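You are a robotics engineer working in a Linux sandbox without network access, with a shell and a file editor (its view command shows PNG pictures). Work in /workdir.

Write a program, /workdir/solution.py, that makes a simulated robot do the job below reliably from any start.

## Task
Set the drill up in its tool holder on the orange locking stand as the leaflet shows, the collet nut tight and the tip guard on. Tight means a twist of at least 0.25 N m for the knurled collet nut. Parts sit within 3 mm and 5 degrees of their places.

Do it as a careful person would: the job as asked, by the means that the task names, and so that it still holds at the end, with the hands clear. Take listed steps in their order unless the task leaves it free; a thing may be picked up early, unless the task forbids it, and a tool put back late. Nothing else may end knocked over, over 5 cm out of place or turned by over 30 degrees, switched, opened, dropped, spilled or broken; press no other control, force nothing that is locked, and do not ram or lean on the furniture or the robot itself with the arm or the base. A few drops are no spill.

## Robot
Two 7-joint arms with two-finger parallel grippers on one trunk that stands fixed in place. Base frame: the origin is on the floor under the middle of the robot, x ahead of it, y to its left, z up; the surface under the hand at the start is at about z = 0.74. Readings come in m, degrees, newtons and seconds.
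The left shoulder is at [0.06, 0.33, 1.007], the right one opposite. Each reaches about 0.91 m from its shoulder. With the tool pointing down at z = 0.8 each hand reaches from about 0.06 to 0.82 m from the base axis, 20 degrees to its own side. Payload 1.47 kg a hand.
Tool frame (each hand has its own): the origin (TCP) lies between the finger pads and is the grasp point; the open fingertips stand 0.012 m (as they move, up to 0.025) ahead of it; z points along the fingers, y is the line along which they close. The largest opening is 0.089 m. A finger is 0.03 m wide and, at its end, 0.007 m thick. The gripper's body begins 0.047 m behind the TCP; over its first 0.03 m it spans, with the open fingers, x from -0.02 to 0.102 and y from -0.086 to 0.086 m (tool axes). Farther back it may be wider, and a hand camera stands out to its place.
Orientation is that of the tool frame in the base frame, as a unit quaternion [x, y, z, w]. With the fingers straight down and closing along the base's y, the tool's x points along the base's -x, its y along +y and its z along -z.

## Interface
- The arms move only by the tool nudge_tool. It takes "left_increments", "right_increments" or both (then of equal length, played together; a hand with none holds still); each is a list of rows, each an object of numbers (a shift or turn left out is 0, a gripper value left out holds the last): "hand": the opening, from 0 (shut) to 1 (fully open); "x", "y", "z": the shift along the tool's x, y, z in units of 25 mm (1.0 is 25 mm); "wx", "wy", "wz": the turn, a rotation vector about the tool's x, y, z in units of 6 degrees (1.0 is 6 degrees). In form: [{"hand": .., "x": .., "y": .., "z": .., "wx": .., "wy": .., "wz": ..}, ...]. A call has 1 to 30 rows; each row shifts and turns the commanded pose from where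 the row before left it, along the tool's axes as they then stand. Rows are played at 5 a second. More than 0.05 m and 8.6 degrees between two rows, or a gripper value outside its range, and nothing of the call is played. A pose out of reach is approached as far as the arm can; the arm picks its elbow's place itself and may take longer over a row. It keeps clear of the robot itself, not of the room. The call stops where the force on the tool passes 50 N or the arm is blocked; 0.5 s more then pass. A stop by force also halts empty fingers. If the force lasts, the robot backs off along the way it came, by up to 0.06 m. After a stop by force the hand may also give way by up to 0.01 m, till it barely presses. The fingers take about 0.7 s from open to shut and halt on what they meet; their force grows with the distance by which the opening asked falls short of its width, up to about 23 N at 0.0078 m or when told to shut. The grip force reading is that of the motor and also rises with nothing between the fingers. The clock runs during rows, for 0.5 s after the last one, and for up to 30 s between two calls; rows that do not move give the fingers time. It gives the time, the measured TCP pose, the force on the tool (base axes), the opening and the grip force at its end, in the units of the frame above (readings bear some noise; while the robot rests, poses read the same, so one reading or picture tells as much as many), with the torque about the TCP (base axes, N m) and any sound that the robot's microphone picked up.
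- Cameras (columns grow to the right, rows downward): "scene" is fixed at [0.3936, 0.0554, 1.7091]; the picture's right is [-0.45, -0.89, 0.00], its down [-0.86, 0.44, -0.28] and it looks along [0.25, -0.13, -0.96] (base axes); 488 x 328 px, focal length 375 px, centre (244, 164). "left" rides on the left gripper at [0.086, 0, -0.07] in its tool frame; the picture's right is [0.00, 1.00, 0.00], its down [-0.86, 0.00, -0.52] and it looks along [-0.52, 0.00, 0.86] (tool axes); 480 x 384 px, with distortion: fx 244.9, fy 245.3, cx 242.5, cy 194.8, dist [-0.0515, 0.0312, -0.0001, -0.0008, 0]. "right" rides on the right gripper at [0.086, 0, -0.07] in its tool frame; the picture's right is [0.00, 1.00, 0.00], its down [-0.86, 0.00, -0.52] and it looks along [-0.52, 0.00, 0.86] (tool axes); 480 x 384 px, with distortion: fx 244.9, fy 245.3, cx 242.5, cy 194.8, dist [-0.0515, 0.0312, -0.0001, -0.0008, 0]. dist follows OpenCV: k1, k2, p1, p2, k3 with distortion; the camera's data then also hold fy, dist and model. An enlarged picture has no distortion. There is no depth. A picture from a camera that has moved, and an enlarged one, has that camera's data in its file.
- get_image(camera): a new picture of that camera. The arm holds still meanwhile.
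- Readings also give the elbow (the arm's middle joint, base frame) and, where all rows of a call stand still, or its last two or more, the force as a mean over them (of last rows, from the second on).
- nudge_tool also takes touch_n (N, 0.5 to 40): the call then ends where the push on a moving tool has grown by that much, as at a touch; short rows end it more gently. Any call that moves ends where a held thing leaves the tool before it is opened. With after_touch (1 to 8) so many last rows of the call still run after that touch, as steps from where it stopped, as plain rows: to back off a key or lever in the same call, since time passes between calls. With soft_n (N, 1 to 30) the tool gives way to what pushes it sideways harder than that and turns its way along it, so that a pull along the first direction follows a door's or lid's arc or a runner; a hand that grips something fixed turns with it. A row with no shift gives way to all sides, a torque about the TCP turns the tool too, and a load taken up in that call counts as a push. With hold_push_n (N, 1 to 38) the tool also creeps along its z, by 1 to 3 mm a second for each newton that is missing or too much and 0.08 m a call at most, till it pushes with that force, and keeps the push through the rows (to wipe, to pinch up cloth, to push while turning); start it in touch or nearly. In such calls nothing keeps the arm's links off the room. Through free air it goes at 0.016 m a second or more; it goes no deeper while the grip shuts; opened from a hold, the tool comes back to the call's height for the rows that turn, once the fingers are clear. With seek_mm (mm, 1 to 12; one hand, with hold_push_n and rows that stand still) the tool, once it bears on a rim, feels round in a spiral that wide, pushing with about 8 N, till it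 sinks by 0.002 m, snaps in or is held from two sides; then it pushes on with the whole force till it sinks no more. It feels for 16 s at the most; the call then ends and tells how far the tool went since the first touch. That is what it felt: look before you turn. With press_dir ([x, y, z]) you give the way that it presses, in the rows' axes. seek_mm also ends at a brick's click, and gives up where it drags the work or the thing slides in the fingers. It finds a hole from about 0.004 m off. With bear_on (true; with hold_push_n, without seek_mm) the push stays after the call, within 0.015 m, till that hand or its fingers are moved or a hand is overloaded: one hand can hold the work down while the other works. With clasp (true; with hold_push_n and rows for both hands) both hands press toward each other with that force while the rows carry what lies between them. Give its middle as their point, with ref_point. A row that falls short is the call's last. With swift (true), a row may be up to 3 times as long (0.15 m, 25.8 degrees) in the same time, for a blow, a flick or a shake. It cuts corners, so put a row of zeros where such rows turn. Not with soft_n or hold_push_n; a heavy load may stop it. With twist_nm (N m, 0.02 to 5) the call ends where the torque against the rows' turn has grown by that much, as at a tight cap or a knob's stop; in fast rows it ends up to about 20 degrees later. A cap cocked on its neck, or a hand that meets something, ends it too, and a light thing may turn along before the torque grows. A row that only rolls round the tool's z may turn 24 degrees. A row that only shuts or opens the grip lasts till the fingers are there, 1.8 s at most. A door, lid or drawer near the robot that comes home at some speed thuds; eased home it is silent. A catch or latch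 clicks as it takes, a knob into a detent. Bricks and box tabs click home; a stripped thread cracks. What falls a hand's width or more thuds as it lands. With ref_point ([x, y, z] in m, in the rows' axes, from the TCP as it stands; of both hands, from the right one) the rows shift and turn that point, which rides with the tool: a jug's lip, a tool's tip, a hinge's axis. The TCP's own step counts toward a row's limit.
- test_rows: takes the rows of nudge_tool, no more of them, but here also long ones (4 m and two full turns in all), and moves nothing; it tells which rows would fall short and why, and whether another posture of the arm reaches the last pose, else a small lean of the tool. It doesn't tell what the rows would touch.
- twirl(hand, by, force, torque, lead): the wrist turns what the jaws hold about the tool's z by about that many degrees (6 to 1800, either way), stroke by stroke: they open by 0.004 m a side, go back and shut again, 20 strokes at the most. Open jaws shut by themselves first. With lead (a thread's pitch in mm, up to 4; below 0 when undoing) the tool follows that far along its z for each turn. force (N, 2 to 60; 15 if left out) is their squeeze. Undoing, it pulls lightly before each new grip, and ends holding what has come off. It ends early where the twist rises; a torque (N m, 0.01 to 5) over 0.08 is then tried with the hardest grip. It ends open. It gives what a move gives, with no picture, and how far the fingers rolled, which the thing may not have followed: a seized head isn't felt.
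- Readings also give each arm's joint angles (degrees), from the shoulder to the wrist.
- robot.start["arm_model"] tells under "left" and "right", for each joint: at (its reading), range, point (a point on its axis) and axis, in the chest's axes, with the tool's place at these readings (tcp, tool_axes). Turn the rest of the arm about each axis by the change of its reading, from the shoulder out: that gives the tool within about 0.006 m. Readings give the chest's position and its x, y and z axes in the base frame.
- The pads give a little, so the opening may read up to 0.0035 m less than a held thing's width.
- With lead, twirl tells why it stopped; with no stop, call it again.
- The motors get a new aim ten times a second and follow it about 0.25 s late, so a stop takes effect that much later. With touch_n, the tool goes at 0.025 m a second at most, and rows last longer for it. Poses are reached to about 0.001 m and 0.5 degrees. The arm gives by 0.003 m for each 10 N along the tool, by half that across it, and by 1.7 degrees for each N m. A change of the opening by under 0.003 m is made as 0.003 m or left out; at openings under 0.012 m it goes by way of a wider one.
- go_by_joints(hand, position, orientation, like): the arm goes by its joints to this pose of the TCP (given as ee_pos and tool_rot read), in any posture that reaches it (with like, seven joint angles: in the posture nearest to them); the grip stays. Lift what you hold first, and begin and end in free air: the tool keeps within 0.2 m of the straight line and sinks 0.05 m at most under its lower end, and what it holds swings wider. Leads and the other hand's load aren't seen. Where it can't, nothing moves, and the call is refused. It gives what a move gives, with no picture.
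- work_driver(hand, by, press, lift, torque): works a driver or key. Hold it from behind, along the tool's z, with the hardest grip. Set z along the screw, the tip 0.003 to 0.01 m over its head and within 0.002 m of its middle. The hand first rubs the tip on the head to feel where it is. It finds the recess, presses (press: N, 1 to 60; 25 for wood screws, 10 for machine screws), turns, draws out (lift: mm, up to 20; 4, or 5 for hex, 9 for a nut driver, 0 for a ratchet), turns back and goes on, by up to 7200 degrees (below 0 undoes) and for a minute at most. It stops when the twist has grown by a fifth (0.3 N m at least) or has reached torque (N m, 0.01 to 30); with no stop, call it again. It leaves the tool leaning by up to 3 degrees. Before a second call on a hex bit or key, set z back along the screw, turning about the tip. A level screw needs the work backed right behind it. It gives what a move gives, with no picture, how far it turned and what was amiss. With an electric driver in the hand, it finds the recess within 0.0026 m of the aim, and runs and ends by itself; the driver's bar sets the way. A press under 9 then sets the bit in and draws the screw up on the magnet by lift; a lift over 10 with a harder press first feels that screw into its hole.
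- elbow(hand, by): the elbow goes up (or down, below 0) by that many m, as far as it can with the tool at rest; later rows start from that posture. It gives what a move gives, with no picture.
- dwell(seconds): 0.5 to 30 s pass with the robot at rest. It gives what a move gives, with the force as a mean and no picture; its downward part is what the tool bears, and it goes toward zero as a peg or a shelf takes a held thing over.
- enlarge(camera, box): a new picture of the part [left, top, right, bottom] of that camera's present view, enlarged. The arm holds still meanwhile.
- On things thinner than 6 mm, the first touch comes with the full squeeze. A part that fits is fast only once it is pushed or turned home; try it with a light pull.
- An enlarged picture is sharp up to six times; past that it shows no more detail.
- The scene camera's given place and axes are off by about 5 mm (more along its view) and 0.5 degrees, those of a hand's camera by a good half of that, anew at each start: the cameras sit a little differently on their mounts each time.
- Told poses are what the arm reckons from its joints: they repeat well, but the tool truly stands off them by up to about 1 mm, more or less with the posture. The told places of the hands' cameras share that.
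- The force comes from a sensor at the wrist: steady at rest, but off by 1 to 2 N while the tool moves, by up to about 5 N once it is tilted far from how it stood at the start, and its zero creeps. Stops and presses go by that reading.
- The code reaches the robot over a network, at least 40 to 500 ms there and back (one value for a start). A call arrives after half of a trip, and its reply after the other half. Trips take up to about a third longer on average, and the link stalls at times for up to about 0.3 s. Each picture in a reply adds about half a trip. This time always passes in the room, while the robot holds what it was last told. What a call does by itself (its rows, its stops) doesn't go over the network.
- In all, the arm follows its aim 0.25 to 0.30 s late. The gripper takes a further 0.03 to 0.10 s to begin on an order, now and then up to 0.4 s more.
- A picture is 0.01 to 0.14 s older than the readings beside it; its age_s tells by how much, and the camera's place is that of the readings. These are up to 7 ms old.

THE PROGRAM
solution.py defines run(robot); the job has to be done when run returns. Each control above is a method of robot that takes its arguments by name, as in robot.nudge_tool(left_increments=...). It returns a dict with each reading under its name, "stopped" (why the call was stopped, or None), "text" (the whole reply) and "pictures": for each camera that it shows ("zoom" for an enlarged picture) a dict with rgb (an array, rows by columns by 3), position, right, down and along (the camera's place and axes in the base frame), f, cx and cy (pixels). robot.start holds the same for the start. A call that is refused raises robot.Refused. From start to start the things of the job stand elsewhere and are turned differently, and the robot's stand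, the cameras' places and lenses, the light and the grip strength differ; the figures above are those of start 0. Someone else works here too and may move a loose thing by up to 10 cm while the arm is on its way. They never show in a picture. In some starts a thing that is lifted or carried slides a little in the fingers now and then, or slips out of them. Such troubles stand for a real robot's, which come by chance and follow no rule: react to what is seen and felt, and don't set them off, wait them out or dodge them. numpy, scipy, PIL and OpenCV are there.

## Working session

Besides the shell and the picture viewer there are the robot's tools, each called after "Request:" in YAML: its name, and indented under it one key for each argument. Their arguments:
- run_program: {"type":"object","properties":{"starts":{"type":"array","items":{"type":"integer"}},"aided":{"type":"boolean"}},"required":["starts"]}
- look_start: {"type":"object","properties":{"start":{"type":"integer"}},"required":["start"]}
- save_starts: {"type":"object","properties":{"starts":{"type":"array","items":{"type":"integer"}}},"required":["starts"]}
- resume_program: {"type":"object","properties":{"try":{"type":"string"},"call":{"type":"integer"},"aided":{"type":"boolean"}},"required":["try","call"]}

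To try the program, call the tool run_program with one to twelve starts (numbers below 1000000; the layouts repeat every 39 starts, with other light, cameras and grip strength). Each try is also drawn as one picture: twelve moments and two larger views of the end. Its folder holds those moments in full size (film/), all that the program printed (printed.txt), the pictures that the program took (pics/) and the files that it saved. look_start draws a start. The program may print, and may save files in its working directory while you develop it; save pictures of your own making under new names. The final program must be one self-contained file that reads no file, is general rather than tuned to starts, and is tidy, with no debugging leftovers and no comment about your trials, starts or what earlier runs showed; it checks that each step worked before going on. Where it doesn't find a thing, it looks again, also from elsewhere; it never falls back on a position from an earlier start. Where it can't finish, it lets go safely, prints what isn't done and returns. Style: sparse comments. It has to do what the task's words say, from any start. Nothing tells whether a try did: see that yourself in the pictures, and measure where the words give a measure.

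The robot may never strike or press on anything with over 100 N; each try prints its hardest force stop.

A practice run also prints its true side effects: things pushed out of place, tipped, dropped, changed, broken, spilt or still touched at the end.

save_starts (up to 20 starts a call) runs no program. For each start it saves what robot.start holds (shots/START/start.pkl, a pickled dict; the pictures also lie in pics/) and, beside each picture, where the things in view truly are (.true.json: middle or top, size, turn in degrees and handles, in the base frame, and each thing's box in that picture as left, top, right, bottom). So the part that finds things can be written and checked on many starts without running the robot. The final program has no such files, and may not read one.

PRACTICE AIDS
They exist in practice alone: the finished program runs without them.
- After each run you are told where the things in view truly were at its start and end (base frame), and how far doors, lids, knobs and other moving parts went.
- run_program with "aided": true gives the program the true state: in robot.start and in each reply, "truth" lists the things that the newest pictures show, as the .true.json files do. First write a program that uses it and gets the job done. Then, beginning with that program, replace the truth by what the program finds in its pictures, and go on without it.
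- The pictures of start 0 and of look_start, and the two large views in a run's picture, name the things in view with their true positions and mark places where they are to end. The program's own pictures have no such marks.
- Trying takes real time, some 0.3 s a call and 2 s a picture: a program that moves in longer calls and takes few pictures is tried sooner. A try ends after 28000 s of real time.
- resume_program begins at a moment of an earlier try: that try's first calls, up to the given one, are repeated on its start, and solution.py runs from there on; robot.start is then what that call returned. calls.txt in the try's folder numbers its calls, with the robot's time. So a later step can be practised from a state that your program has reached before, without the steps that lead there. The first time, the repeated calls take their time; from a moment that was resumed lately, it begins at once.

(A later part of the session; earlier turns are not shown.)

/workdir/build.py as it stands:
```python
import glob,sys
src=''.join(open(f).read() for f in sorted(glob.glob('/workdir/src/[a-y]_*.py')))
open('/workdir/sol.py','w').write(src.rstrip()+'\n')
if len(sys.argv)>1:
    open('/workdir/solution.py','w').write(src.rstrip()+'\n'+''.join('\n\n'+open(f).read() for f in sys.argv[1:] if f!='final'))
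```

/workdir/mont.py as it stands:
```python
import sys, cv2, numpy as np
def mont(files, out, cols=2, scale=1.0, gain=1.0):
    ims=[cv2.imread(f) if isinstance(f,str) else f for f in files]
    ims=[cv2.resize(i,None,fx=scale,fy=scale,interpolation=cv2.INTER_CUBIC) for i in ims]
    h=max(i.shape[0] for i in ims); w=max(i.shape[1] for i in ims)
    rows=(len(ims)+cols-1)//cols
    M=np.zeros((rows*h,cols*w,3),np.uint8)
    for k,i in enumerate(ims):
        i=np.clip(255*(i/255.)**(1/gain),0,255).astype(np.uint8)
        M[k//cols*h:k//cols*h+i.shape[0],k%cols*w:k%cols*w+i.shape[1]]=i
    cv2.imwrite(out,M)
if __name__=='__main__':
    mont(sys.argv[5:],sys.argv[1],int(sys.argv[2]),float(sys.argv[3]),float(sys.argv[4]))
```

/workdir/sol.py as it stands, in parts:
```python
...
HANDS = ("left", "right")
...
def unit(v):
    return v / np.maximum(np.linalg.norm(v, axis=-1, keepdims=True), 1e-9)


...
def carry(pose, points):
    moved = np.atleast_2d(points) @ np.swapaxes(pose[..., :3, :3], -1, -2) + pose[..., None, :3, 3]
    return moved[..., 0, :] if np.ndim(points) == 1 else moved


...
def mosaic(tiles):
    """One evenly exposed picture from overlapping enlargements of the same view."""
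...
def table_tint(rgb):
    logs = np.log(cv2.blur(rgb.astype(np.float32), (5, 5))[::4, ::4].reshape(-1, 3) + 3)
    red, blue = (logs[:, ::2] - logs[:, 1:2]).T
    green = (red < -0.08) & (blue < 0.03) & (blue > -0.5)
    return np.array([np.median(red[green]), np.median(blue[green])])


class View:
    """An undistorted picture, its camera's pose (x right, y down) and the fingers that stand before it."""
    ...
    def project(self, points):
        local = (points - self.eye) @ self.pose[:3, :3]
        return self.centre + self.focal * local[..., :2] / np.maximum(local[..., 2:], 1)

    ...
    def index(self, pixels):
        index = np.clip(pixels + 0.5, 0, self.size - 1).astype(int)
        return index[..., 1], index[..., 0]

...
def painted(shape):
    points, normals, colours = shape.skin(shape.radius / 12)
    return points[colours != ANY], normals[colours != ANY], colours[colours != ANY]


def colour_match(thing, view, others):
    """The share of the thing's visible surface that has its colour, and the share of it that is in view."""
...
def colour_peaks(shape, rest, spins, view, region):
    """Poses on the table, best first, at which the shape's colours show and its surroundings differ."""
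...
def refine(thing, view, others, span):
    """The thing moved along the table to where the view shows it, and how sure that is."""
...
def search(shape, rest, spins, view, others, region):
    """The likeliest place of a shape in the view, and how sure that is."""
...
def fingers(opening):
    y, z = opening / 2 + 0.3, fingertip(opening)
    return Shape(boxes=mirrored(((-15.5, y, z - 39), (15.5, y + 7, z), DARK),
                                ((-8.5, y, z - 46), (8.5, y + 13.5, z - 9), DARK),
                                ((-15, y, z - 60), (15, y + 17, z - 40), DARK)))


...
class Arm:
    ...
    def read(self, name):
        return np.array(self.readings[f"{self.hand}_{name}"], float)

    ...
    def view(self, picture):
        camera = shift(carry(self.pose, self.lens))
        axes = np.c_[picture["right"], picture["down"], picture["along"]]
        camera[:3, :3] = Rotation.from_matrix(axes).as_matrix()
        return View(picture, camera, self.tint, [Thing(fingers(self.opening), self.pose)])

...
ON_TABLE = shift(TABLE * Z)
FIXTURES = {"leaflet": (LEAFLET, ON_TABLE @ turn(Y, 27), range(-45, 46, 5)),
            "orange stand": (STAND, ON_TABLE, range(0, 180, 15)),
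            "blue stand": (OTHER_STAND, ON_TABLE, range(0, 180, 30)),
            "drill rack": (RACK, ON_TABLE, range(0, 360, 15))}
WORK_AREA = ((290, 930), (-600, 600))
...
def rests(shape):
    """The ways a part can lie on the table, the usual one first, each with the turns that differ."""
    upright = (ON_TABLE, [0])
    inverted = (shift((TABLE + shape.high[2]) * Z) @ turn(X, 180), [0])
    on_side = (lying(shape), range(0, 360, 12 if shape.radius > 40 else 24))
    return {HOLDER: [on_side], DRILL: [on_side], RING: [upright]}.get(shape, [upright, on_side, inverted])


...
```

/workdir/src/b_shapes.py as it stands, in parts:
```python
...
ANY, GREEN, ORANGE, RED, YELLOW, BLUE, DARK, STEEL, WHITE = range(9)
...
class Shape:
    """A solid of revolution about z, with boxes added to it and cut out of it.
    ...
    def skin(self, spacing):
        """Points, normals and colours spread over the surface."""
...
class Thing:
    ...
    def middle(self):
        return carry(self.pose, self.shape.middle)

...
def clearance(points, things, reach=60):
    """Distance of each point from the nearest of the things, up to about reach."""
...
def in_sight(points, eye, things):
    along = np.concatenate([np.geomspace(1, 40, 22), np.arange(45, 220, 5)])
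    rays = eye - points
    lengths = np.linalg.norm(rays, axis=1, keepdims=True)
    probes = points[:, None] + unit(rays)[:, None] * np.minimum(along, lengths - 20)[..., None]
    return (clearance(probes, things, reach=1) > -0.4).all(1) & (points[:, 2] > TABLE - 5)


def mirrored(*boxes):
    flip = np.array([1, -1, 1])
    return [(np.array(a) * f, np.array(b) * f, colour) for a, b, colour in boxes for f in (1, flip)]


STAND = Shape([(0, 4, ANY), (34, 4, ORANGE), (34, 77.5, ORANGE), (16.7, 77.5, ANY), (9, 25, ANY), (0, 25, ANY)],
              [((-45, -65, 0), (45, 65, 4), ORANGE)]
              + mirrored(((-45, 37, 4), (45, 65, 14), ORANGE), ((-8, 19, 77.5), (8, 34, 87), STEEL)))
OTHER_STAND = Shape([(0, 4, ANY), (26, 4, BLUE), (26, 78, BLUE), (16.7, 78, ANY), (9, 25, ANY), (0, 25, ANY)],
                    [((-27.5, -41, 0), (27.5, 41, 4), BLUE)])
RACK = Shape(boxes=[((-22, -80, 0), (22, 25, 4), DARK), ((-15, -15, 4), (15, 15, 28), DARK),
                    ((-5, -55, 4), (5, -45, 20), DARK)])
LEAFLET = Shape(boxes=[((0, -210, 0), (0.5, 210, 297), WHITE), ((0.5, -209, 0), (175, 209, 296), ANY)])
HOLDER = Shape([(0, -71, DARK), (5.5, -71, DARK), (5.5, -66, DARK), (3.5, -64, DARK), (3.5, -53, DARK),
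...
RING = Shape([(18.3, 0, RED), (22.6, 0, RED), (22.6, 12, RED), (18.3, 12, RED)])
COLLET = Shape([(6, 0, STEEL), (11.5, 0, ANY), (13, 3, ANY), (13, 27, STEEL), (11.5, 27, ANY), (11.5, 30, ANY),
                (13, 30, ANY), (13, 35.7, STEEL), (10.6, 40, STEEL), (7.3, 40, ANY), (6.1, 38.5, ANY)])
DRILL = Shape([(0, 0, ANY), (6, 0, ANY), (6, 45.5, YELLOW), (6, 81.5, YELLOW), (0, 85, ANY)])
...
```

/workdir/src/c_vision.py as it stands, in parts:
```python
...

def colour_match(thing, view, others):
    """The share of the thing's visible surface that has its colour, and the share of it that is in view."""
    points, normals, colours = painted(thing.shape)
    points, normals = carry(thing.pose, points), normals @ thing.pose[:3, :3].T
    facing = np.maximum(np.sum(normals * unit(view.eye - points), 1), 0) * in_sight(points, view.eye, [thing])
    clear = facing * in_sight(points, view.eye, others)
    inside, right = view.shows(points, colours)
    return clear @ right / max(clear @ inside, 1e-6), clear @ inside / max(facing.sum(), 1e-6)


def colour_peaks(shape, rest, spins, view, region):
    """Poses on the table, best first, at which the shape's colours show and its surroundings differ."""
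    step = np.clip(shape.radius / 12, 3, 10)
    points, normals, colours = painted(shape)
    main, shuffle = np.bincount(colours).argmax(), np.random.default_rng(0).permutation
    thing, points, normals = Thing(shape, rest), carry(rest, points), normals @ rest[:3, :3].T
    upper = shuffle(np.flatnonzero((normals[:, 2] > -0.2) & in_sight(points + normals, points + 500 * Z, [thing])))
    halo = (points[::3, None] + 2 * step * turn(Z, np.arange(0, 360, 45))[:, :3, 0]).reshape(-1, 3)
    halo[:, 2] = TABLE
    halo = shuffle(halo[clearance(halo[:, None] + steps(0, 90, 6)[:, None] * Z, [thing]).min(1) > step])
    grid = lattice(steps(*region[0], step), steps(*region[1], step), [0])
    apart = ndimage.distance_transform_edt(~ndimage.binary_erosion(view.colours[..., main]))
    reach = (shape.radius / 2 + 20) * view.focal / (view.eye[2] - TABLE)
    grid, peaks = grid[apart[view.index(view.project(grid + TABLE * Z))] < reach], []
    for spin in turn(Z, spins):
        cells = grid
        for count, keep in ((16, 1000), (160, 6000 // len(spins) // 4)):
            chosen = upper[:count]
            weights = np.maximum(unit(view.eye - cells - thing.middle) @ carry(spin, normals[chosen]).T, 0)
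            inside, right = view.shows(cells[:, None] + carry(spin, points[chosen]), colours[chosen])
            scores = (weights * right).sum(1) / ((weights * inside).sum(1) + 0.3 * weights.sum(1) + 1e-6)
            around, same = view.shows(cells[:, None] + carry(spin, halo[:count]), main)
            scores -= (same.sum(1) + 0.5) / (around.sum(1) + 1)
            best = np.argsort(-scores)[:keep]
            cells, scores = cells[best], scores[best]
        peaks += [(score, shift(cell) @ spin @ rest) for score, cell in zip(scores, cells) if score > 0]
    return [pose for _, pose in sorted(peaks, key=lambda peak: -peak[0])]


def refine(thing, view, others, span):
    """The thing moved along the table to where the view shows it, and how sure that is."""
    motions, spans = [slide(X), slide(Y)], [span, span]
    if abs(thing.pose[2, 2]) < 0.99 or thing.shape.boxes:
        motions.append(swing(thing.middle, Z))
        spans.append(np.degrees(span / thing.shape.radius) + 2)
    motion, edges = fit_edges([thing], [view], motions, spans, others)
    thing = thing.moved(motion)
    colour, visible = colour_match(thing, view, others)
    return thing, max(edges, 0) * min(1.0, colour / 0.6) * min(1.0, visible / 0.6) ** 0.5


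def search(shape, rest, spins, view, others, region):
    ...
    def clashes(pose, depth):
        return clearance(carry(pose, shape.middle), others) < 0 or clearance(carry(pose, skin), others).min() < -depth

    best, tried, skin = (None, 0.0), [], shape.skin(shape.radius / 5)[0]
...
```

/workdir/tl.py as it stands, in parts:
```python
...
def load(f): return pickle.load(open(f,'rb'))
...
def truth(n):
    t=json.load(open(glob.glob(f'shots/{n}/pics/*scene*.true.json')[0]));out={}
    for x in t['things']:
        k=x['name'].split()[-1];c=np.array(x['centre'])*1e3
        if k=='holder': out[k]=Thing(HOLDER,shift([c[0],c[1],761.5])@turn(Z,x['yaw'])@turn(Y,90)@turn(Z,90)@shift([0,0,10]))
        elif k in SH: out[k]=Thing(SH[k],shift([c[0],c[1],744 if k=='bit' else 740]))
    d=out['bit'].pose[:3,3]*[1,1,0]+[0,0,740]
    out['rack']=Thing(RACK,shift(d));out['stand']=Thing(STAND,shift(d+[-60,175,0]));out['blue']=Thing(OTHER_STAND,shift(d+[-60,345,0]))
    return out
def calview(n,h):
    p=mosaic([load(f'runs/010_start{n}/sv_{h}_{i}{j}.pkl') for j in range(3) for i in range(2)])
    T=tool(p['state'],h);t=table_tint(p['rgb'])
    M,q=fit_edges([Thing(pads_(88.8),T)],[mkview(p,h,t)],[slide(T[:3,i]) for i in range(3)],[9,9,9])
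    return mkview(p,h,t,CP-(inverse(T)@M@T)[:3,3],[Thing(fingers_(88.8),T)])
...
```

View /workdir/v/a.png

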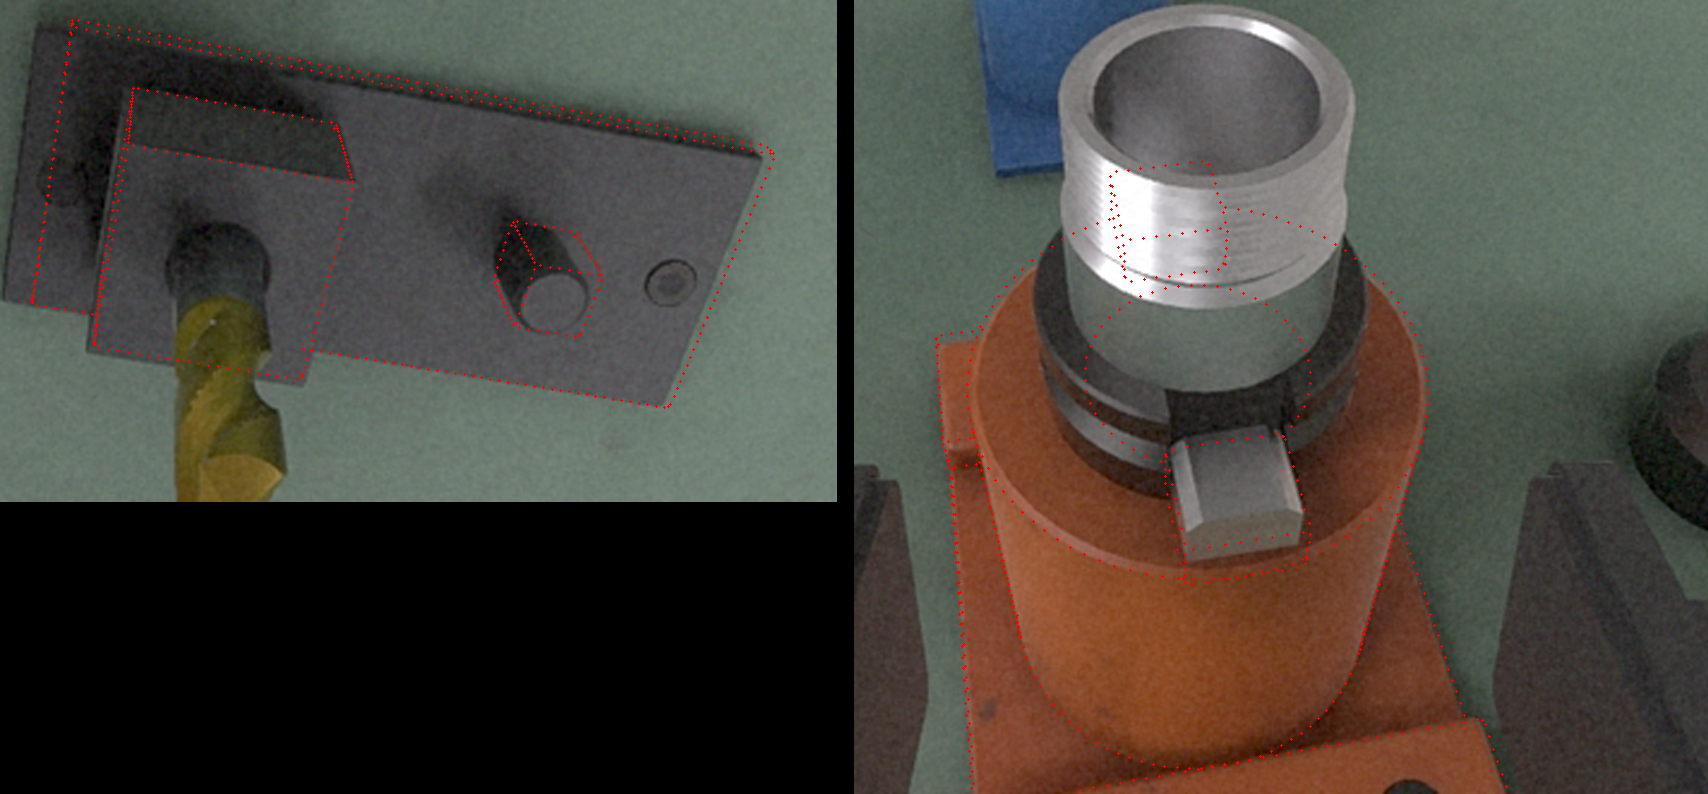

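```bash
cd /workdir && export OMP_NUM_THREADS=1 OPENBLAS_NUM_THREADS=1 && python3 - <<'E'
s=open('src/b_shapes.py').read()
a=s.index('STAND = Shape(');b=s.index('OTHER_STAND')
s=s[:a]+'''STAND = Shape([(0, 4, ANY), (34, 4, ORANGE), (34, 75.7, ORANGE), (32.7, 77, ORANGE), (16.5, 77, ANY), (9, 25, ANY),
               (0, 25, ANY)],
              [((-45, -65, 0), (45, 65, 4), ORANGE)]
              + mirrored(((-45, 37, 4), (45, 65, 14), ORANGE), ((-7.3, 18.5, 77), (7.3, 31.8, 86), STEEL)))
'''+s[b:]
a=s.index('RACK = Shape(');b=s.index('LEAFLET =')
s=s[:a]+'''RACK = Shape(boxes=[((-21, -79, 0), (21, 30, 3), DARK), ((-15.5, -15.5, 3), (15.5, 15.5, 29), DARK),
                    ((-4.5, -54.5, 3), (4.5, -45.5, 20), ANY)])
'''+s[b:]
open('src/b_shapes.py','w').write(s)
E
sed -i 's/\[-60,345,0\]/[-60,345,0]/; s/shift(\[0,0,10\])/shift([0,0,8.5])/' tl.py; python3 build.py
cat > t_det.py <<'E'
from tl import *
import os
def views(n):
    f=f'v/cal{n}.pkl'
    if not os.path.exists(f):
        V={h:calview(n,h) for h in HANDS}
        leaf=max((search(LEAFLET,*FIXTURES['leaflet'][1:],V[h],[],WORK_AREA) for h in HANDS),key=lambda x:x[1])[0]
        P={h:mosaic([load(f'runs/010_start{n}/sv_{h}_{i}{j}.pkl') for j in range(3) for i in range(2)]) for h in HANDS}
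        pickle.dump(({h:(P[h],V[h].pose,table_tint(P[h]['rgb']),V[h].blockers[0].pose) for h in HANDS},leaf.pose),open(f,'wb'))
    D,leaf=load(f)
    return {h:View(p,c,t,[Thing(fingers(88.8),T)]) for h,(p,c,t,T) in D.items()},Thing(LEAFLET,leaf)
if __name__=='__main__':
  keys=sys.argv[1].split(',')
  for n in map(int,sys.argv[2:]):
    V,leaf=views(n);tr=truth(n);tr['leaf']=leaf
    for k in keys:
        sh=tr[k].shape;oth=[t for j,t in tr.items() if j!=k];line=f'{n:2d} {k:6s} {tr[k].middle[:2].round()}'
        for h in HANDS:
            t,q=refine(tr[k],V[h],oth,7);vis=colour_match(t,V[h],oth)
            f,qf=search(sh,*rests(sh)[0],V[h],oth,WORK_AREA) if k!='bit' else (None,0)
            ok=f is not None and np.linalg.norm(f.middle-tr[k].middle)<9
            line+=f' | true {q:.2f} c{vis[0]:.2f} v{vis[1]:.2f} {"ok " if ok else "NO "}{qf:.2f} false'
            for r in rests(sh):
                f,qf=search(sh,*r,V[h],list(tr.values()),WORK_AREA);line+=f' {qf:.2f}'
        print(line,flush=True)
E
(python3 t_det.py collet 0 1 2 3 4 5 > v/d1.txt &  python3 t_det.py collet 6 7 9 10 11 12 > v/d2.txt; wait); cat v/d1.txt v/d2.txt
```

```text
 0 collet [ 566. -145.] | true 0.00 c0.00 v0.00 NO 0.17 false 0.17 0.17 0.09 | true 0.59 c0.66 v1.00 NO 0.10 false 0.10 0.12 0.10
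 1 collet [694. 171.] | true 0.55 c0.79 v1.00 NO 0.17 false 0.17 0.24 0.21 | true 0.00 c0.00 v0.00 NO 0.00 false 0.00 0.17 0.13
 2 collet [666. 179.] | true 0.56 c0.66 v1.00 ok 0.55 false 0.55 0.14 0.50 | true 0.00 c0.00 v0.00 NO 0.25 false 0.25 0.18 0.25
 3 collet [418. 163.] | true 0.44 c0.81 v1.00 ok 0.44 false 0.47 0.08 0.36 | true 0.00 c0.00 v0.00 NO 0.24 false 0.24 0.12 0.28
 4 collet [497.  68.] | true 0.50 c0.78 v1.00 ok 0.50 false 0.46 0.00 0.40 | true 0.56 c0.87 v1.00 ok 0.56 false 0.56 0.16 0.45
 5 collet [516. 282.] | true 0.53 c0.73 v1.00 NO 0.21 false 0.21 0.19 0.22 | true 0.00 c0.00 v0.00 NO 0.16 false 0.16 0.16 0.18
 6 collet [569. -25.] | true 0.43 c0.81 v1.00 ok 0.43 false 0.43 0.15 0.20 | true 0.53 c0.75 v1.00 ok 0.52 false 0.54 0.18 0.47
 7 collet [442.  -8.] | true 0.17 c0.81 v0.29 NO 0.19 false 0.19 0.21 0.22 | true 0.55 c0.87 v1.00 NO 0.17 false 0.17 0.13 0.49
 9 collet [ 583. -262.] | true 0.00 c0.00 v0.00 NO 0.20 false 0.20 0.08 0.25 | true 0.39 c0.74 v1.00 ok 0.40 false 0.37 0.05 0.34
10 collet [598. 294.] | true 0.57 c0.73 v1.00 NO 0.19 false 0.19 0.13 0.07 | true 0.00 c0.00 v0.00 NO 0.06 false 0.06 0.09 0.06
11 collet [ 585. -152.] | true 0.00 c0.00 v0.00 NO 0.18 false 0.18 0.01 0.28 | true 0.62 c0.66 v1.00 ok 0.62 false 0.58 0.06 0.58
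12 collet [689. 305.] | true 0.61 c0.83 v1.00 ok 0.60 false 0.57 0.31 0.48 | true 0.00 c0.00 v0.00 NO 0.13 false 0.13 0.00 0.10
```

```bash
cd /workdir && export OMP_NUM_THREADS=1 OPENBLAS_NUM_THREADS=1 && python3 - <<'E'
from t_det import *
ims=[]
PAL=np.array([(0,0,0),(60,120,60),(0,128,255),(0,0,255),(0,255,255),(255,0,0),(40,40,40),(200,200,200),(255,255,255)],'u1')
for n,h in ((0,'right'),(1,'left'),(2,'left'),(3,'left'),(5,'left'),(7,'right'),(9,'right'),(10,'left'),(12,'left')):
    V,_=views(n);v=V[h];t=truth(n)['collet'];c=v.project(t.middle).astype(int);s=np.s_[max(0,c[1]-50):c[1]+50,max(0,c[0]-50):c[0]+50]
    a=(255*(v.rgb[s][...,::-1]/255).clip(0,1)**(1/1.5)).astype('u1');b=np.zeros_like(a)+np.uint8([128,0,128])
    for k in range(1,9): b[v.colours[s][...,k]]=PAL[k]
    ims.append(cv2.resize(np.hstack([a,b]),None,fx=3,fy=3,interpolation=cv2.INTER_NEAREST))
mont(ims,'v/a.png',3)
E
```

```text
(no output)
```

View /workdir/v/a.png

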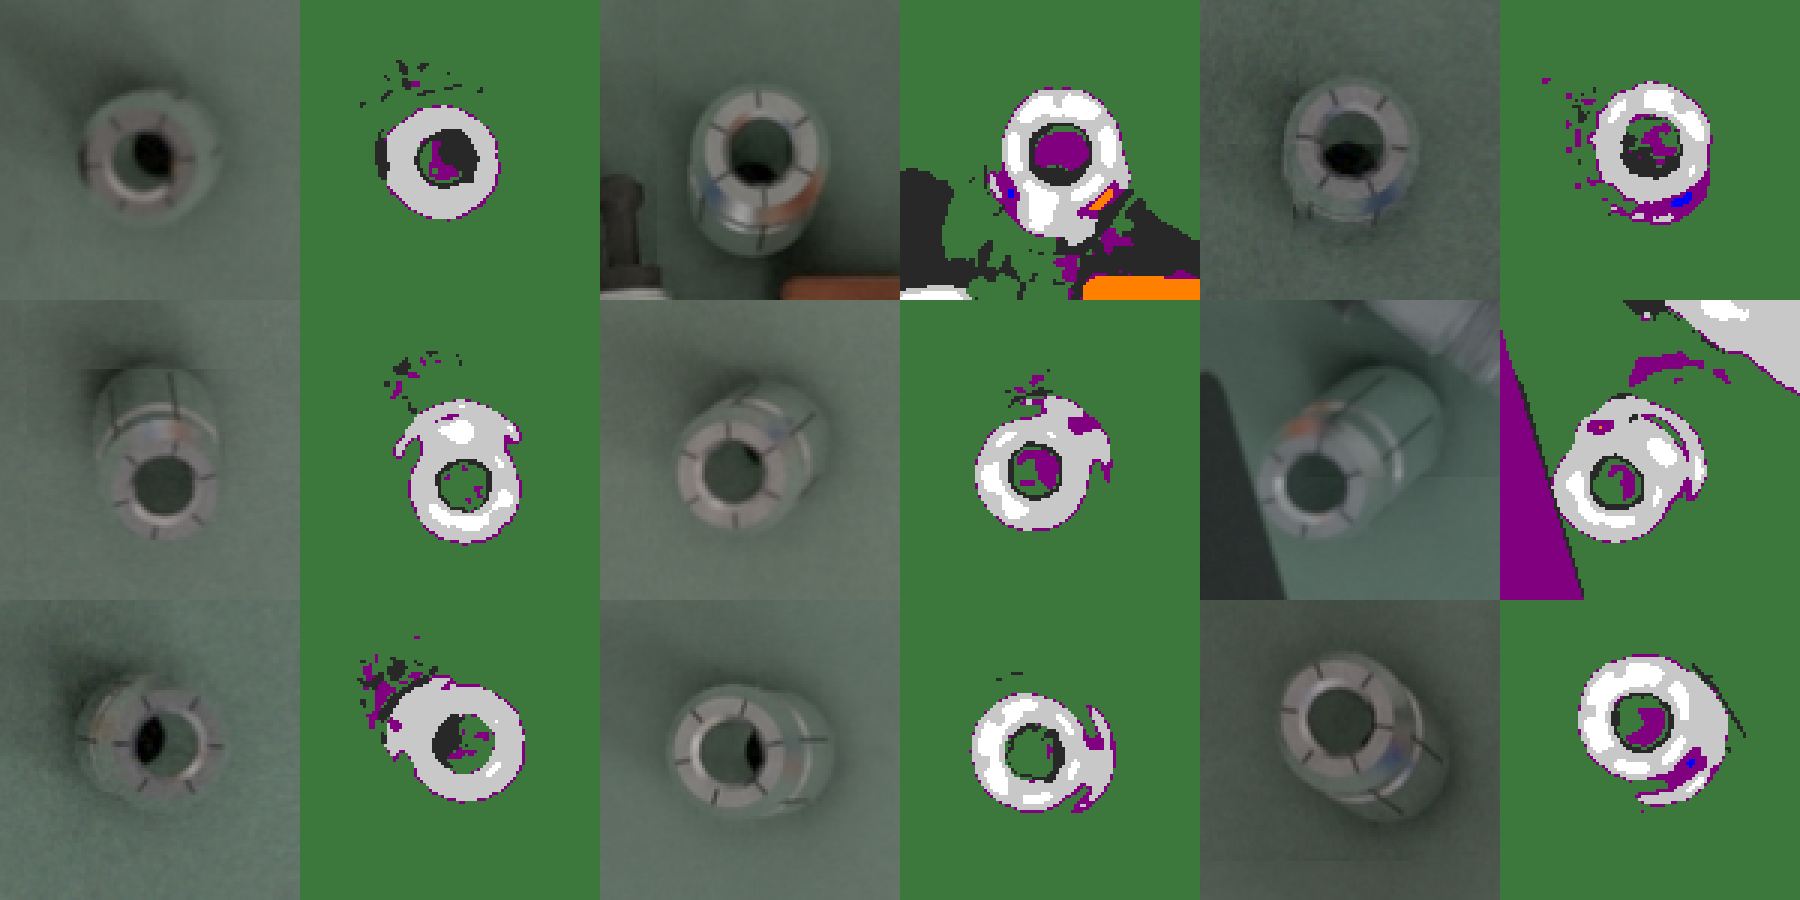

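```bash
cd /workdir && export OMP_NUM_THREADS=1 OPENBLAS_NUM_THREADS=1 && python3 - <<'E'
from t_det import *
for n,h in ((0,'right'),(1,'left'),(5,'left'),(7,'right'),(10,'left')):
    V,_=views(n);v=V[h];t=truth(n)['collet']
    P=colour_peaks(COLLET,ON_TABLE,[0],v,WORK_AREA);d=np.array([np.linalg.norm(p[:2,3]-t.middle[:2]) for p in P])
    print(n,len(P),np.flatnonzero(d<6)[:5],[tuple(p[:2,3].round().astype(int).tolist()) for p in P[:8]])
p,nn,c=painted(COLLET);print(len(p),np.unique(p[:,2].round(1),return_counts=True))
E
```

```text
0 1000 [328 624 632 663] [(296, -366), (296, -360), (296, -357), (296, -378), (296, -351), (296, -348), (296, -324), (296, -318)]
1 995 [644 649 841] [(754, 432), (754, 435), (757, 432), (757, 435), (760, 432), (760, 435), (751, 435), (751, 432)]
5 993 [727] [(721, -36), (754, 342), (724, -36), (718, -36), (718, -39), (724, -39), (840, 138), (837, 120)]
7 969 [100 244 364 406 460] [(846, -354), (843, -354), (783, -42), (849, -348), (843, -360), (852, -339), (846, -351), (849, -345)]
10 985 [] [(783, 30), (786, 30), (449, -72), (783, 27), (437, -57), (783, 33), (449, -69), (780, 30)]
235 (array([ 0. , 27. , 36.8, 38.9, 40. ]), array([78, 35, 36, 33, 53]))
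```

```bash
cd /workdir && export OMP_NUM_THREADS=1 OPENBLAS_NUM_THREADS=1 && python3 - <<'E'
s=open('src/c_vision.py').read()
s=s.replace('''def colour_match(thing''','''def telling(normals, colours, rays):
    """How much each patch tells when seen along the rays. Steel that mirrors the table tells nothing."""
    facing = np.maximum(np.sum(normals * rays, -1), 0)
    return facing * ((colours != STEEL) | (2 * facing * normals[:, 2] > rays[..., 2] + 0.1))


def colour_match(thing''')
s=s.replace('''    facing = np.maximum(np.sum(normals * unit(view.eye - points), 1), 0) * in_sight(points, view.eye, [thing])
''','''    facing = telling(normals, colours, unit(view.eye - points)) * in_sight(points, view.eye, [thing])
''')
s=s.replace('''            weights = np.maximum(unit(view.eye - cells - thing.middle) @ carry(spin, normals[chosen]).T, 0)
''','''            rays = unit(view.eye - cells - thing.middle)[:, None]
            weights = telling(carry(spin, normals[chosen]), colours[chosen], rays)
''')
s=s.replace('''    upper = shuffle(np.flatnonzero((normals[:, 2] > -0.2) & in_sight(points + normals, points + 500 * Z, [thing])))
''','''    upper = normals[:, 2] > np.where(colours == STEEL, 0.6, -0.2)
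    upper = shuffle(np.flatnonzero(upper & in_sight(points + normals, points + 500 * Z, [thing])))
''')
s=s.replace('''        return clearance(carry(pose, shape.middle), others) < 0 or clearance(carry(pose, skin), others).min() < -depth
''','''        gaps = clearance(carry(pose, skin), others)
        return gaps.min() < -depth or np.mean(gaps < 1) > 0.4
''')
open('src/c_vision.py','w').write(s)
s=open('src/b_shapes.py').read()
s=s.replace('''COLLET = Shape([(6, 0, STEEL), (11.5, 0, ANY), (13, 3, ANY), (13, 27, STEEL), (11.5, 27, ANY), (11.5, 30, ANY),
                (13, 30, ANY), (13, 35.7, STEEL)''','''COLLET = Shape([(6, 0, STEEL), (11.5, 0, ANY), (13, 3, STEEL), (13, 27, ANY), (11.5, 27, ANY), (11.5, 30, ANY),
                (13, 30, STEEL), (13, 35.7, STEEL)''')
open('src/b_shapes.py','w').write(s)
E
python3 build.py
(python3 t_det.py collet,holder 0 1 2 3 4 5 > v/d1.txt &  python3 t_det.py collet,holder 6 7 9 10 11 12 > v/d2.txt; wait); cat v/d1.txt v/d2.txt | sort -k2,2 -s
```

```text
 0 collet [ 566. -145.] | true 0.00 c0.00 v0.00 NO 0.14 false 0.14 0.35 0.23 | true 0.59 c1.00 v1.00 ok 0.59 false 0.15 0.00 0.09
 1 collet [694. 171.] | true 0.55 c1.00 v1.00 ok 0.55 false 0.18 0.19 0.21 | true 0.00 c0.00 v0.00 NO 0.00 false 0.00 0.04 0.10
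 2 collet [666. 179.] | true 0.56 c1.00 v1.00 ok 0.55 false 0.18 0.15 0.18 | true 0.00 c0.00 v0.00 NO 0.29 false 0.29 0.11 0.25
 3 collet [418. 163.] | true 0.44 c1.00 v1.00 ok 0.44 false 0.21 0.17 0.21 | true 0.00 c0.00 v0.00 NO 0.24 false 0.24 0.14 0.27
 4 collet [497.  68.] | true 0.50 c1.00 v1.00 ok 0.50 false 0.22 0.00 0.20 | true 0.56 c1.00 v1.00 ok 0.56 false 0.21 0.08 0.36
 5 collet [516. 282.] | true 0.53 c1.00 v1.00 ok 0.53 false 0.21 0.17 0.23 | true 0.00 c0.00 v0.00 NO 0.30 false 0.30 0.13 0.29
 6 collet [569. -25.] | true 0.43 c1.00 v1.00 ok 0.43 false 0.19 0.17 0.20 | true 0.53 c0.98 v1.00 ok 0.52 false 0.17 0.18 0.18
 7 collet [442.  -8.] | true 0.00 c0.00 v0.04 NO 0.19 false 0.19 0.19 0.22 | true 0.55 c1.00 v1.00 ok 0.55 false 0.19 0.07 0.19
 9 collet [ 583. -262.] | true 0.00 c0.00 v0.00 NO 0.20 false 0.20 0.12 0.25 | true 0.39 c1.00 v1.00 ok 0.39 false 0.11 0.04 0.00
10 collet [598. 294.] | true 0.57 c1.00 v1.00 ok 0.57 false 0.23 0.25 0.24 | true 0.00 c0.00 v0.00 NO 0.09 false 0.09 0.10 0.08
11 collet [ 585. -152.] | true 0.00 c0.00 v0.00 NO 0.18 false 0.18 0.10 0.22 | true 0.62 c1.00 v1.00 ok 0.62 false 0.00 0.02 0.00
12 collet [689. 305.] | true 0.61 c1.00 v1.00 ok 0.61 false 0.24 0.19 0.22 | true 0.00 c0.00 v0.00 NO 0.16 false 0.16 0.06 0.11
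 0 holder [694. -41.] | true 0.43 c0.80 v1.00 ok 0.44 false 0.15 | true 0.37 c0.88 v1.00 ok 0.37 false 0.08
 1 holder [630. 193.] | true 0.36 c0.89 v1.00 ok 0.36 false 0.15 | true 0.00 c0.00 v0.00 NO 0.09 false 0.09
 2 holder [653.   5.] | true 0.42 c0.90 v1.00 ok 0.43 false 0.05 | true 0.36 c0.95 v1.00 ok 0.35 false 0.05
 3 holder [538.  60.] | true 0.41 c0.79 v1.00 ok 0.41 false 0.04 | true 0.50 c0.91 v0.85 ok 0.50 false 0.07
 4 holder [611. 187.] | true 0.37 c0.98 v1.00 ok 0.37 false 0.00 | true 0.00 c0.00 v0.00 NO 0.06 false 0.06
 5 holder [729. -90.] | true 0.52 c0.84 v0.65 ok 0.52 false 0.00 | true 0.47 c0.99 v1.00 ok 0.47 false 0.10
 6 holder [586. 155.] | true 0.37 c0.91 v1.00 ok 0.38 false 0.07 | true 0.00 c0.00 v0.00 NO 0.06 false 0.06
 7 holder [507.  -4.] | true 0.47 c0.92 v1.00 ok 0.47 false 0.11 | true 0.39 c0.94 v1.00 ok 0.40 false 0.19
 9 holder [658. 132.] | true 0.44 c0.93 v1.00 ok 0.44 false 0.06 | true 0.00 c0.00 v0.00 NO 0.06 false 0.06
10 holder [ 456. -113.] | true 0.26 c0.93 v0.48 ok 0.26 false 0.07 | true 0.38 c0.92 v1.00 ok 0.38 false 0.09
11 holder [532. 216.] | true 0.39 c0.98 v1.00 ok 0.39 false 0.05 | true 0.00 c0.00 v0.00 NO 0.04 false 0.04
12 holder [451. 179.] | true 0.46 c0.87 v1.00 ok 0.46 false 0.04 | true 0.00 c0.00 v0.00 NO 0.04 false 0.04
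```

```bash
cd /workdir && export OMP_NUM_THREADS=1 OPENBLAS_NUM_THREADS=1 && python3 - <<'E'
s=open('src/c_vision.py').read()
s=s.replace('''def colour_peaks(''','''def blending(thing, view):
    """The share of a band round the thing's outline that has the thing's own colour."""
    pixels = view.project(carry(thing.pose, thing.shape.skin(thing.shape.radius / 12)[0]))
    hull = np.zeros(view.size[::-1], np.uint8)
    cv2.fillConvexPoly(hull, cv2.convexHull(pixels.astype(np.int32)), 1)
    apart = cv2.distanceTransform(1 - hull, cv2.DIST_L2, 3) * np.linalg.norm(thing.middle - view.eye) / view.focal
    band = view.colours[(apart > 2.5) & (apart < 7)]
    return band[:, np.bincount(painted(thing.shape)[2]).argmax()].sum() / max(band[:, ANY].sum(), 1)


def colour_peaks(''')
s=s.replace('''    return thing, max(edges, 0) * min(1.0, colour / 0.6) * min(1.0, visible / 0.6) ** 0.5
''','''    likeness = min(1.0, colour / 0.75) ** 2 * min(1.0, 1.15 - blending(thing, view))
    return thing, max(edges, 0) * likeness * min(1.0, visible / 0.6) ** 0.5
''')
open('src/c_vision.py','w').write(s)
E
python3 build.py
(python3 t_det.py collet,nut,guard,ring,bit 0 1 2 3 4 5 > v/d1.txt &  python3 t_det.py collet,nut,guard,ring,bit 6 7 9 10 11 12 > v/d2.txt; wait); cat v/d1.txt v/d2.txt | sort -k2,2 -s | sed 's/true 0.00 c0.00 v0.00 NO [0-9.]*/-/g'
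```

```text
 0 bit    [ 740. -125.] | - false 0.14 | true 0.48 c0.81 v1.00 NO 0.00 false 0.14
 1 bit    [690. -75.] | - false 0.09 | true 0.57 c0.84 v1.00 NO 0.00 false 0.20
 2 bit    [ 640. -225.] | - false 0.00 | true 0.57 c0.92 v1.00 NO 0.00 false 0.06
 3 bit    [ 690. -125.] | - false 0.28 | true 0.55 c0.83 v1.00 NO 0.00 false 0.07
 4 bit    [ 640. -225.] | - false 0.00 | true 0.55 c0.93 v1.00 NO 0.00 false 0.15
 5 bit    [ 690. -175.] | - false 0.23 | true 0.60 c0.83 v1.00 NO 0.00 false 0.07
 6 bit    [ 690. -125.] | - false 0.19 | true 0.57 c0.85 v1.00 NO 0.00 false 0.05
 7 bit    [640. -75.] | true 0.07 c1.00 v0.03 NO 0.00 false 0.27 | true 0.55 c0.85 v1.00 NO 0.00 false 0.13
 9 bit    [ 690. -275.] | - false 0.16 | true 0.39 c0.84 v1.00 NO 0.00 false 0.12
10 bit    [ 690. -275.] | - false 0.00 | true 0.43 c0.82 v1.00 NO 0.00 false 0.08
11 bit    [ 640. -225.] | - false 0.17 | true 0.58 c0.92 v1.00 NO 0.00 false 0.13
12 bit    [ 690. -125.] | - false 0.12 | true 0.51 c0.87 v1.00 NO 0.00 false 0.14
 0 collet [ 566. -145.] | - false 0.11 0.19 0.16 | true 0.59 c1.00 v1.00 ok 0.59 false 0.12 0.00 0.06
 1 collet [694. 171.] | true 0.55 c1.00 v1.00 ok 0.55 false 0.15 0.16 0.15 | - false 0.00 0.01 0.07
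 2 collet [666. 179.] | true 0.56 c1.00 v1.00 ok 0.55 false 0.12 0.07 0.13 | - false 0.23 0.09 0.21
 3 collet [418. 163.] | true 0.44 c1.00 v1.00 ok 0.44 false 0.17 0.12 0.15 | - false 0.20 0.10 0.22
 4 collet [497.  68.] | true 0.50 c1.00 v1.00 ok 0.50 false 0.18 0.00 0.16 | true 0.56 c1.00 v1.00 ok 0.56 false 0.12 0.03 0.29
 5 collet [516. 282.] | true 0.53 c1.00 v1.00 ok 0.53 false 0.17 0.12 0.16 | - false 0.30 0.06 0.26
 6 collet [569. -25.] | true 0.43 c1.00 v1.00 ok 0.43 false 0.16 0.12 0.15 | true 0.53 c0.98 v1.00 ok 0.52 false 0.11 0.12 0.11
 7 collet [442.  -8.] | true 0.00 c0.00 v0.04 NO 0.13 false 0.13 0.14 0.16 | true 0.55 c1.00 v1.00 ok 0.55 false 0.17 0.04 0.13
 9 collet [ 583. -262.] | - false 0.15 0.12 0.19 | true 0.39 c1.00 v1.00 ok 0.39 false 0.09 0.01 0.00
10 collet [598. 294.] | true 0.57 c1.00 v1.00 ok 0.57 false 0.18 0.15 0.18 | - false 0.05 0.10 0.06
11 collet [ 585. -152.] | - false 0.14 0.10 0.16 | true 0.62 c1.00 v1.00 ok 0.62 false 0.00 0.01 0.00
12 collet [689. 305.] | true 0.61 c1.00 v1.00 ok 0.61 false 0.21 0.13 0.16 | - false 0.11 0.02 0.08
 0 guard  [559.  -2.] | true 0.65 c0.95 v1.00 ok 0.65 false 0.04 0.10 0.13 | true 0.64 c1.00 v1.00 ok 0.64 false 0.04 0.07 0.14
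 1 guard  [528. 119.] | true 0.59 c0.98 v1.00 ok 0.59 false 0.17 0.04 0.08 | true 0.27 c1.00 v0.14 ok 0.27 false 0.04 0.08 0.09
 2 guard  [ 549. -190.] | - false 0.00 0.00 0.00 | true 0.55 c0.90 v1.00 ok 0.56 false 0.05 0.05 0.46
 3 guard  [ 634. -110.] | true 0.17 c0.68 v0.15 ok 0.21 false 0.01 0.06 0.05 | true 0.59 c0.98 v1.00 ok 0.59 false 0.21 0.03 0.42
 4 guard  [ 495. -133.] | - false 0.00 0.00 0.00 | true 0.63 c0.95 v1.00 ok 0.64 false 0.17 0.06 0.37
 5 guard  [589. -96.] | true 0.59 c0.94 v0.81 ok 0.59 false 0.02 0.21 0.27 | true 0.60 c0.97 v1.00 ok 0.60 false 0.21 0.04 0.36
 6 guard  [624. -54.] | true 0.63 c0.95 v1.00 ok 0.63 false 0.07 0.18 0.08 | true 0.65 c0.99 v1.00 ok 0.65 false 0.16 0.07 0.36
 7 guard  [822. -83.] | true 0.59 c0.96 v0.63 ok 0.59 false 0.01 0.30 0.41 | true 0.64 c1.00 v1.00 ok 0.64 false 0.27 0.18 0.10
 9 guard  [545. -17.] | true 0.65 c0.94 v1.00 ok 0.65 false 0.03 0.14 0.12 | true 0.65 c0.99 v1.00 ok 0.65 false 0.10 0.07 0.12
10 guard  [ 717. -194.] | - false 0.00 0.00 0.00 | true 0.61 c0.97 v1.00 ok 0.61 false 0.19 0.04 0.26
11 guard  [ 427. -121.] | true 0.32 c0.91 v0.19 ok 0.32 false 0.15 0.20 0.23 | true 0.67 c0.95 v1.00 ok 0.67 false 0.05 0.08 0.34
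12 guard  [675. -50.] | true 0.64 c0.93 v1.00 ok 0.64 false 0.14 0.16 0.08 | true 0.64 c1.00 v1.00 ok 0.64 false 0.15 0.05 0.18
 0 nut    [560. -81.] | true 0.42 c0.58 v0.96 ok 0.42 false 0.20 0.27 0.12 | true 0.59 c0.94 v1.00 ok 0.59 false 0.21 0.22 0.18
 1 nut    [446. 122.] | true 0.67 c0.83 v1.00 ok 0.67 false 0.16 0.24 0.14 | true 0.52 c0.83 v0.29 ok 0.52 false 0.18 0.33 0.13
 2 nut    [ 417. -157.] | - false 0.06 0.03 0.06 | true 0.55 c0.94 v1.00 ok 0.55 false 0.13 0.31 0.25
 3 nut    [ 836. -215.] | - false 0.11 0.16 0.15 | true 0.64 c0.93 v1.00 ok 0.64 false 0.17 0.32 0.15
 4 nut    [ 580. -177.] | - false 0.02 0.10 0.02 | true 0.67 c0.99 v1.00 ok 0.67 false 0.14 0.35 0.24
 5 nut    [ 516. -158.] | - false 0.20 0.09 0.18 | true 0.70 c0.93 v1.00 ok 0.70 false 0.20 0.23 0.15
 6 nut    [733.   4.] | true 0.57 c0.93 v1.00 ok 0.57 false 0.20 0.29 0.06 | true 0.69 c0.98 v1.00 ok 0.69 false 0.16 0.32 0.16
 7 nut    [511. 138.] | true 0.62 c0.89 v1.00 ok 0.63 false 0.08 0.26 0.06 | - false 0.16 0.29 0.14
 9 nut    [ 828. -394.] | - false 0.02 0.08 0.06 | true 0.58 c0.84 v1.00 ok 0.58 false 0.15 0.29 0.14
10 nut    [546.  91.] | true 0.71 c0.89 v1.00 ok 0.71 false 0.13 0.25 0.12 | true 0.59 c0.88 v0.67 ok 0.59 false 0.14 0.31 0.16
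11 nut    [ 481. -210.] | - false 0.05 0.05 0.05 | true 0.70 c0.91 v1.00 ok 0.70 false 0.14 0.31 0.16
12 nut    [719. 199.] | true 0.72 c0.94 v1.00 ok 0.72 false 0.08 0.26 0.06 | - false 0.18 0.28 0.17
 0 ring   [788. 125.] | true 0.77 c0.97 v1.00 ok 0.77 false 0.04 | - false 0.00
 1 ring   [641. 365.] | true 0.73 c0.95 v1.00 ok 0.73 false 0.00 | - false 0.00
 2 ring   [361. 174.] | true 0.68 c0.93 v1.00 ok 0.68 false 0.01 | - false 0.00
 3 ring   [620. 337.] | true 0.70 c0.94 v1.00 ok 0.70 false 0.00 | - false 0.00
 4 ring   [429.  -8.] | true 0.09 c0.80 v0.20 ok 0.02 false 0.01 | true 0.74 c0.91 v1.00 ok 0.74 false 0.01
 5 ring   [697. 229.] | true 0.72 c0.96 v1.00 ok 0.72 false 0.00 | - false 0.00
 6 ring   [504. 111.] | true 0.67 c0.94 v1.00 ok 0.67 false 0.00 | true 0.69 c0.95 v0.49 ok 0.69 false 0.22
 7 ring   [437. 320.] | true 0.71 c0.92 v1.00 ok 0.71 false 0.00 | - false 0.00
 9 ring   [420. -38.] | - false 0.00 | true 0.71 c0.92 v1.00 ok 0.71 false 0.01
10 ring   [567. 173.] | true 0.80 c1.00 v1.00 ok 0.80 false 0.00 | - false 0.00
11 ring   [446.  -2.] | true 0.48 c0.91 v0.60 ok 0.48 false 0.00 | true 0.68 c0.95 v0.97 ok 0.68 false 0.01
12 ring   [520.  53.] | true 0.68 c0.96 v1.00 ok 0.68 false 0.00 | true 0.69 c0.95 v1.00 ok 0.69 false 0.17
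```

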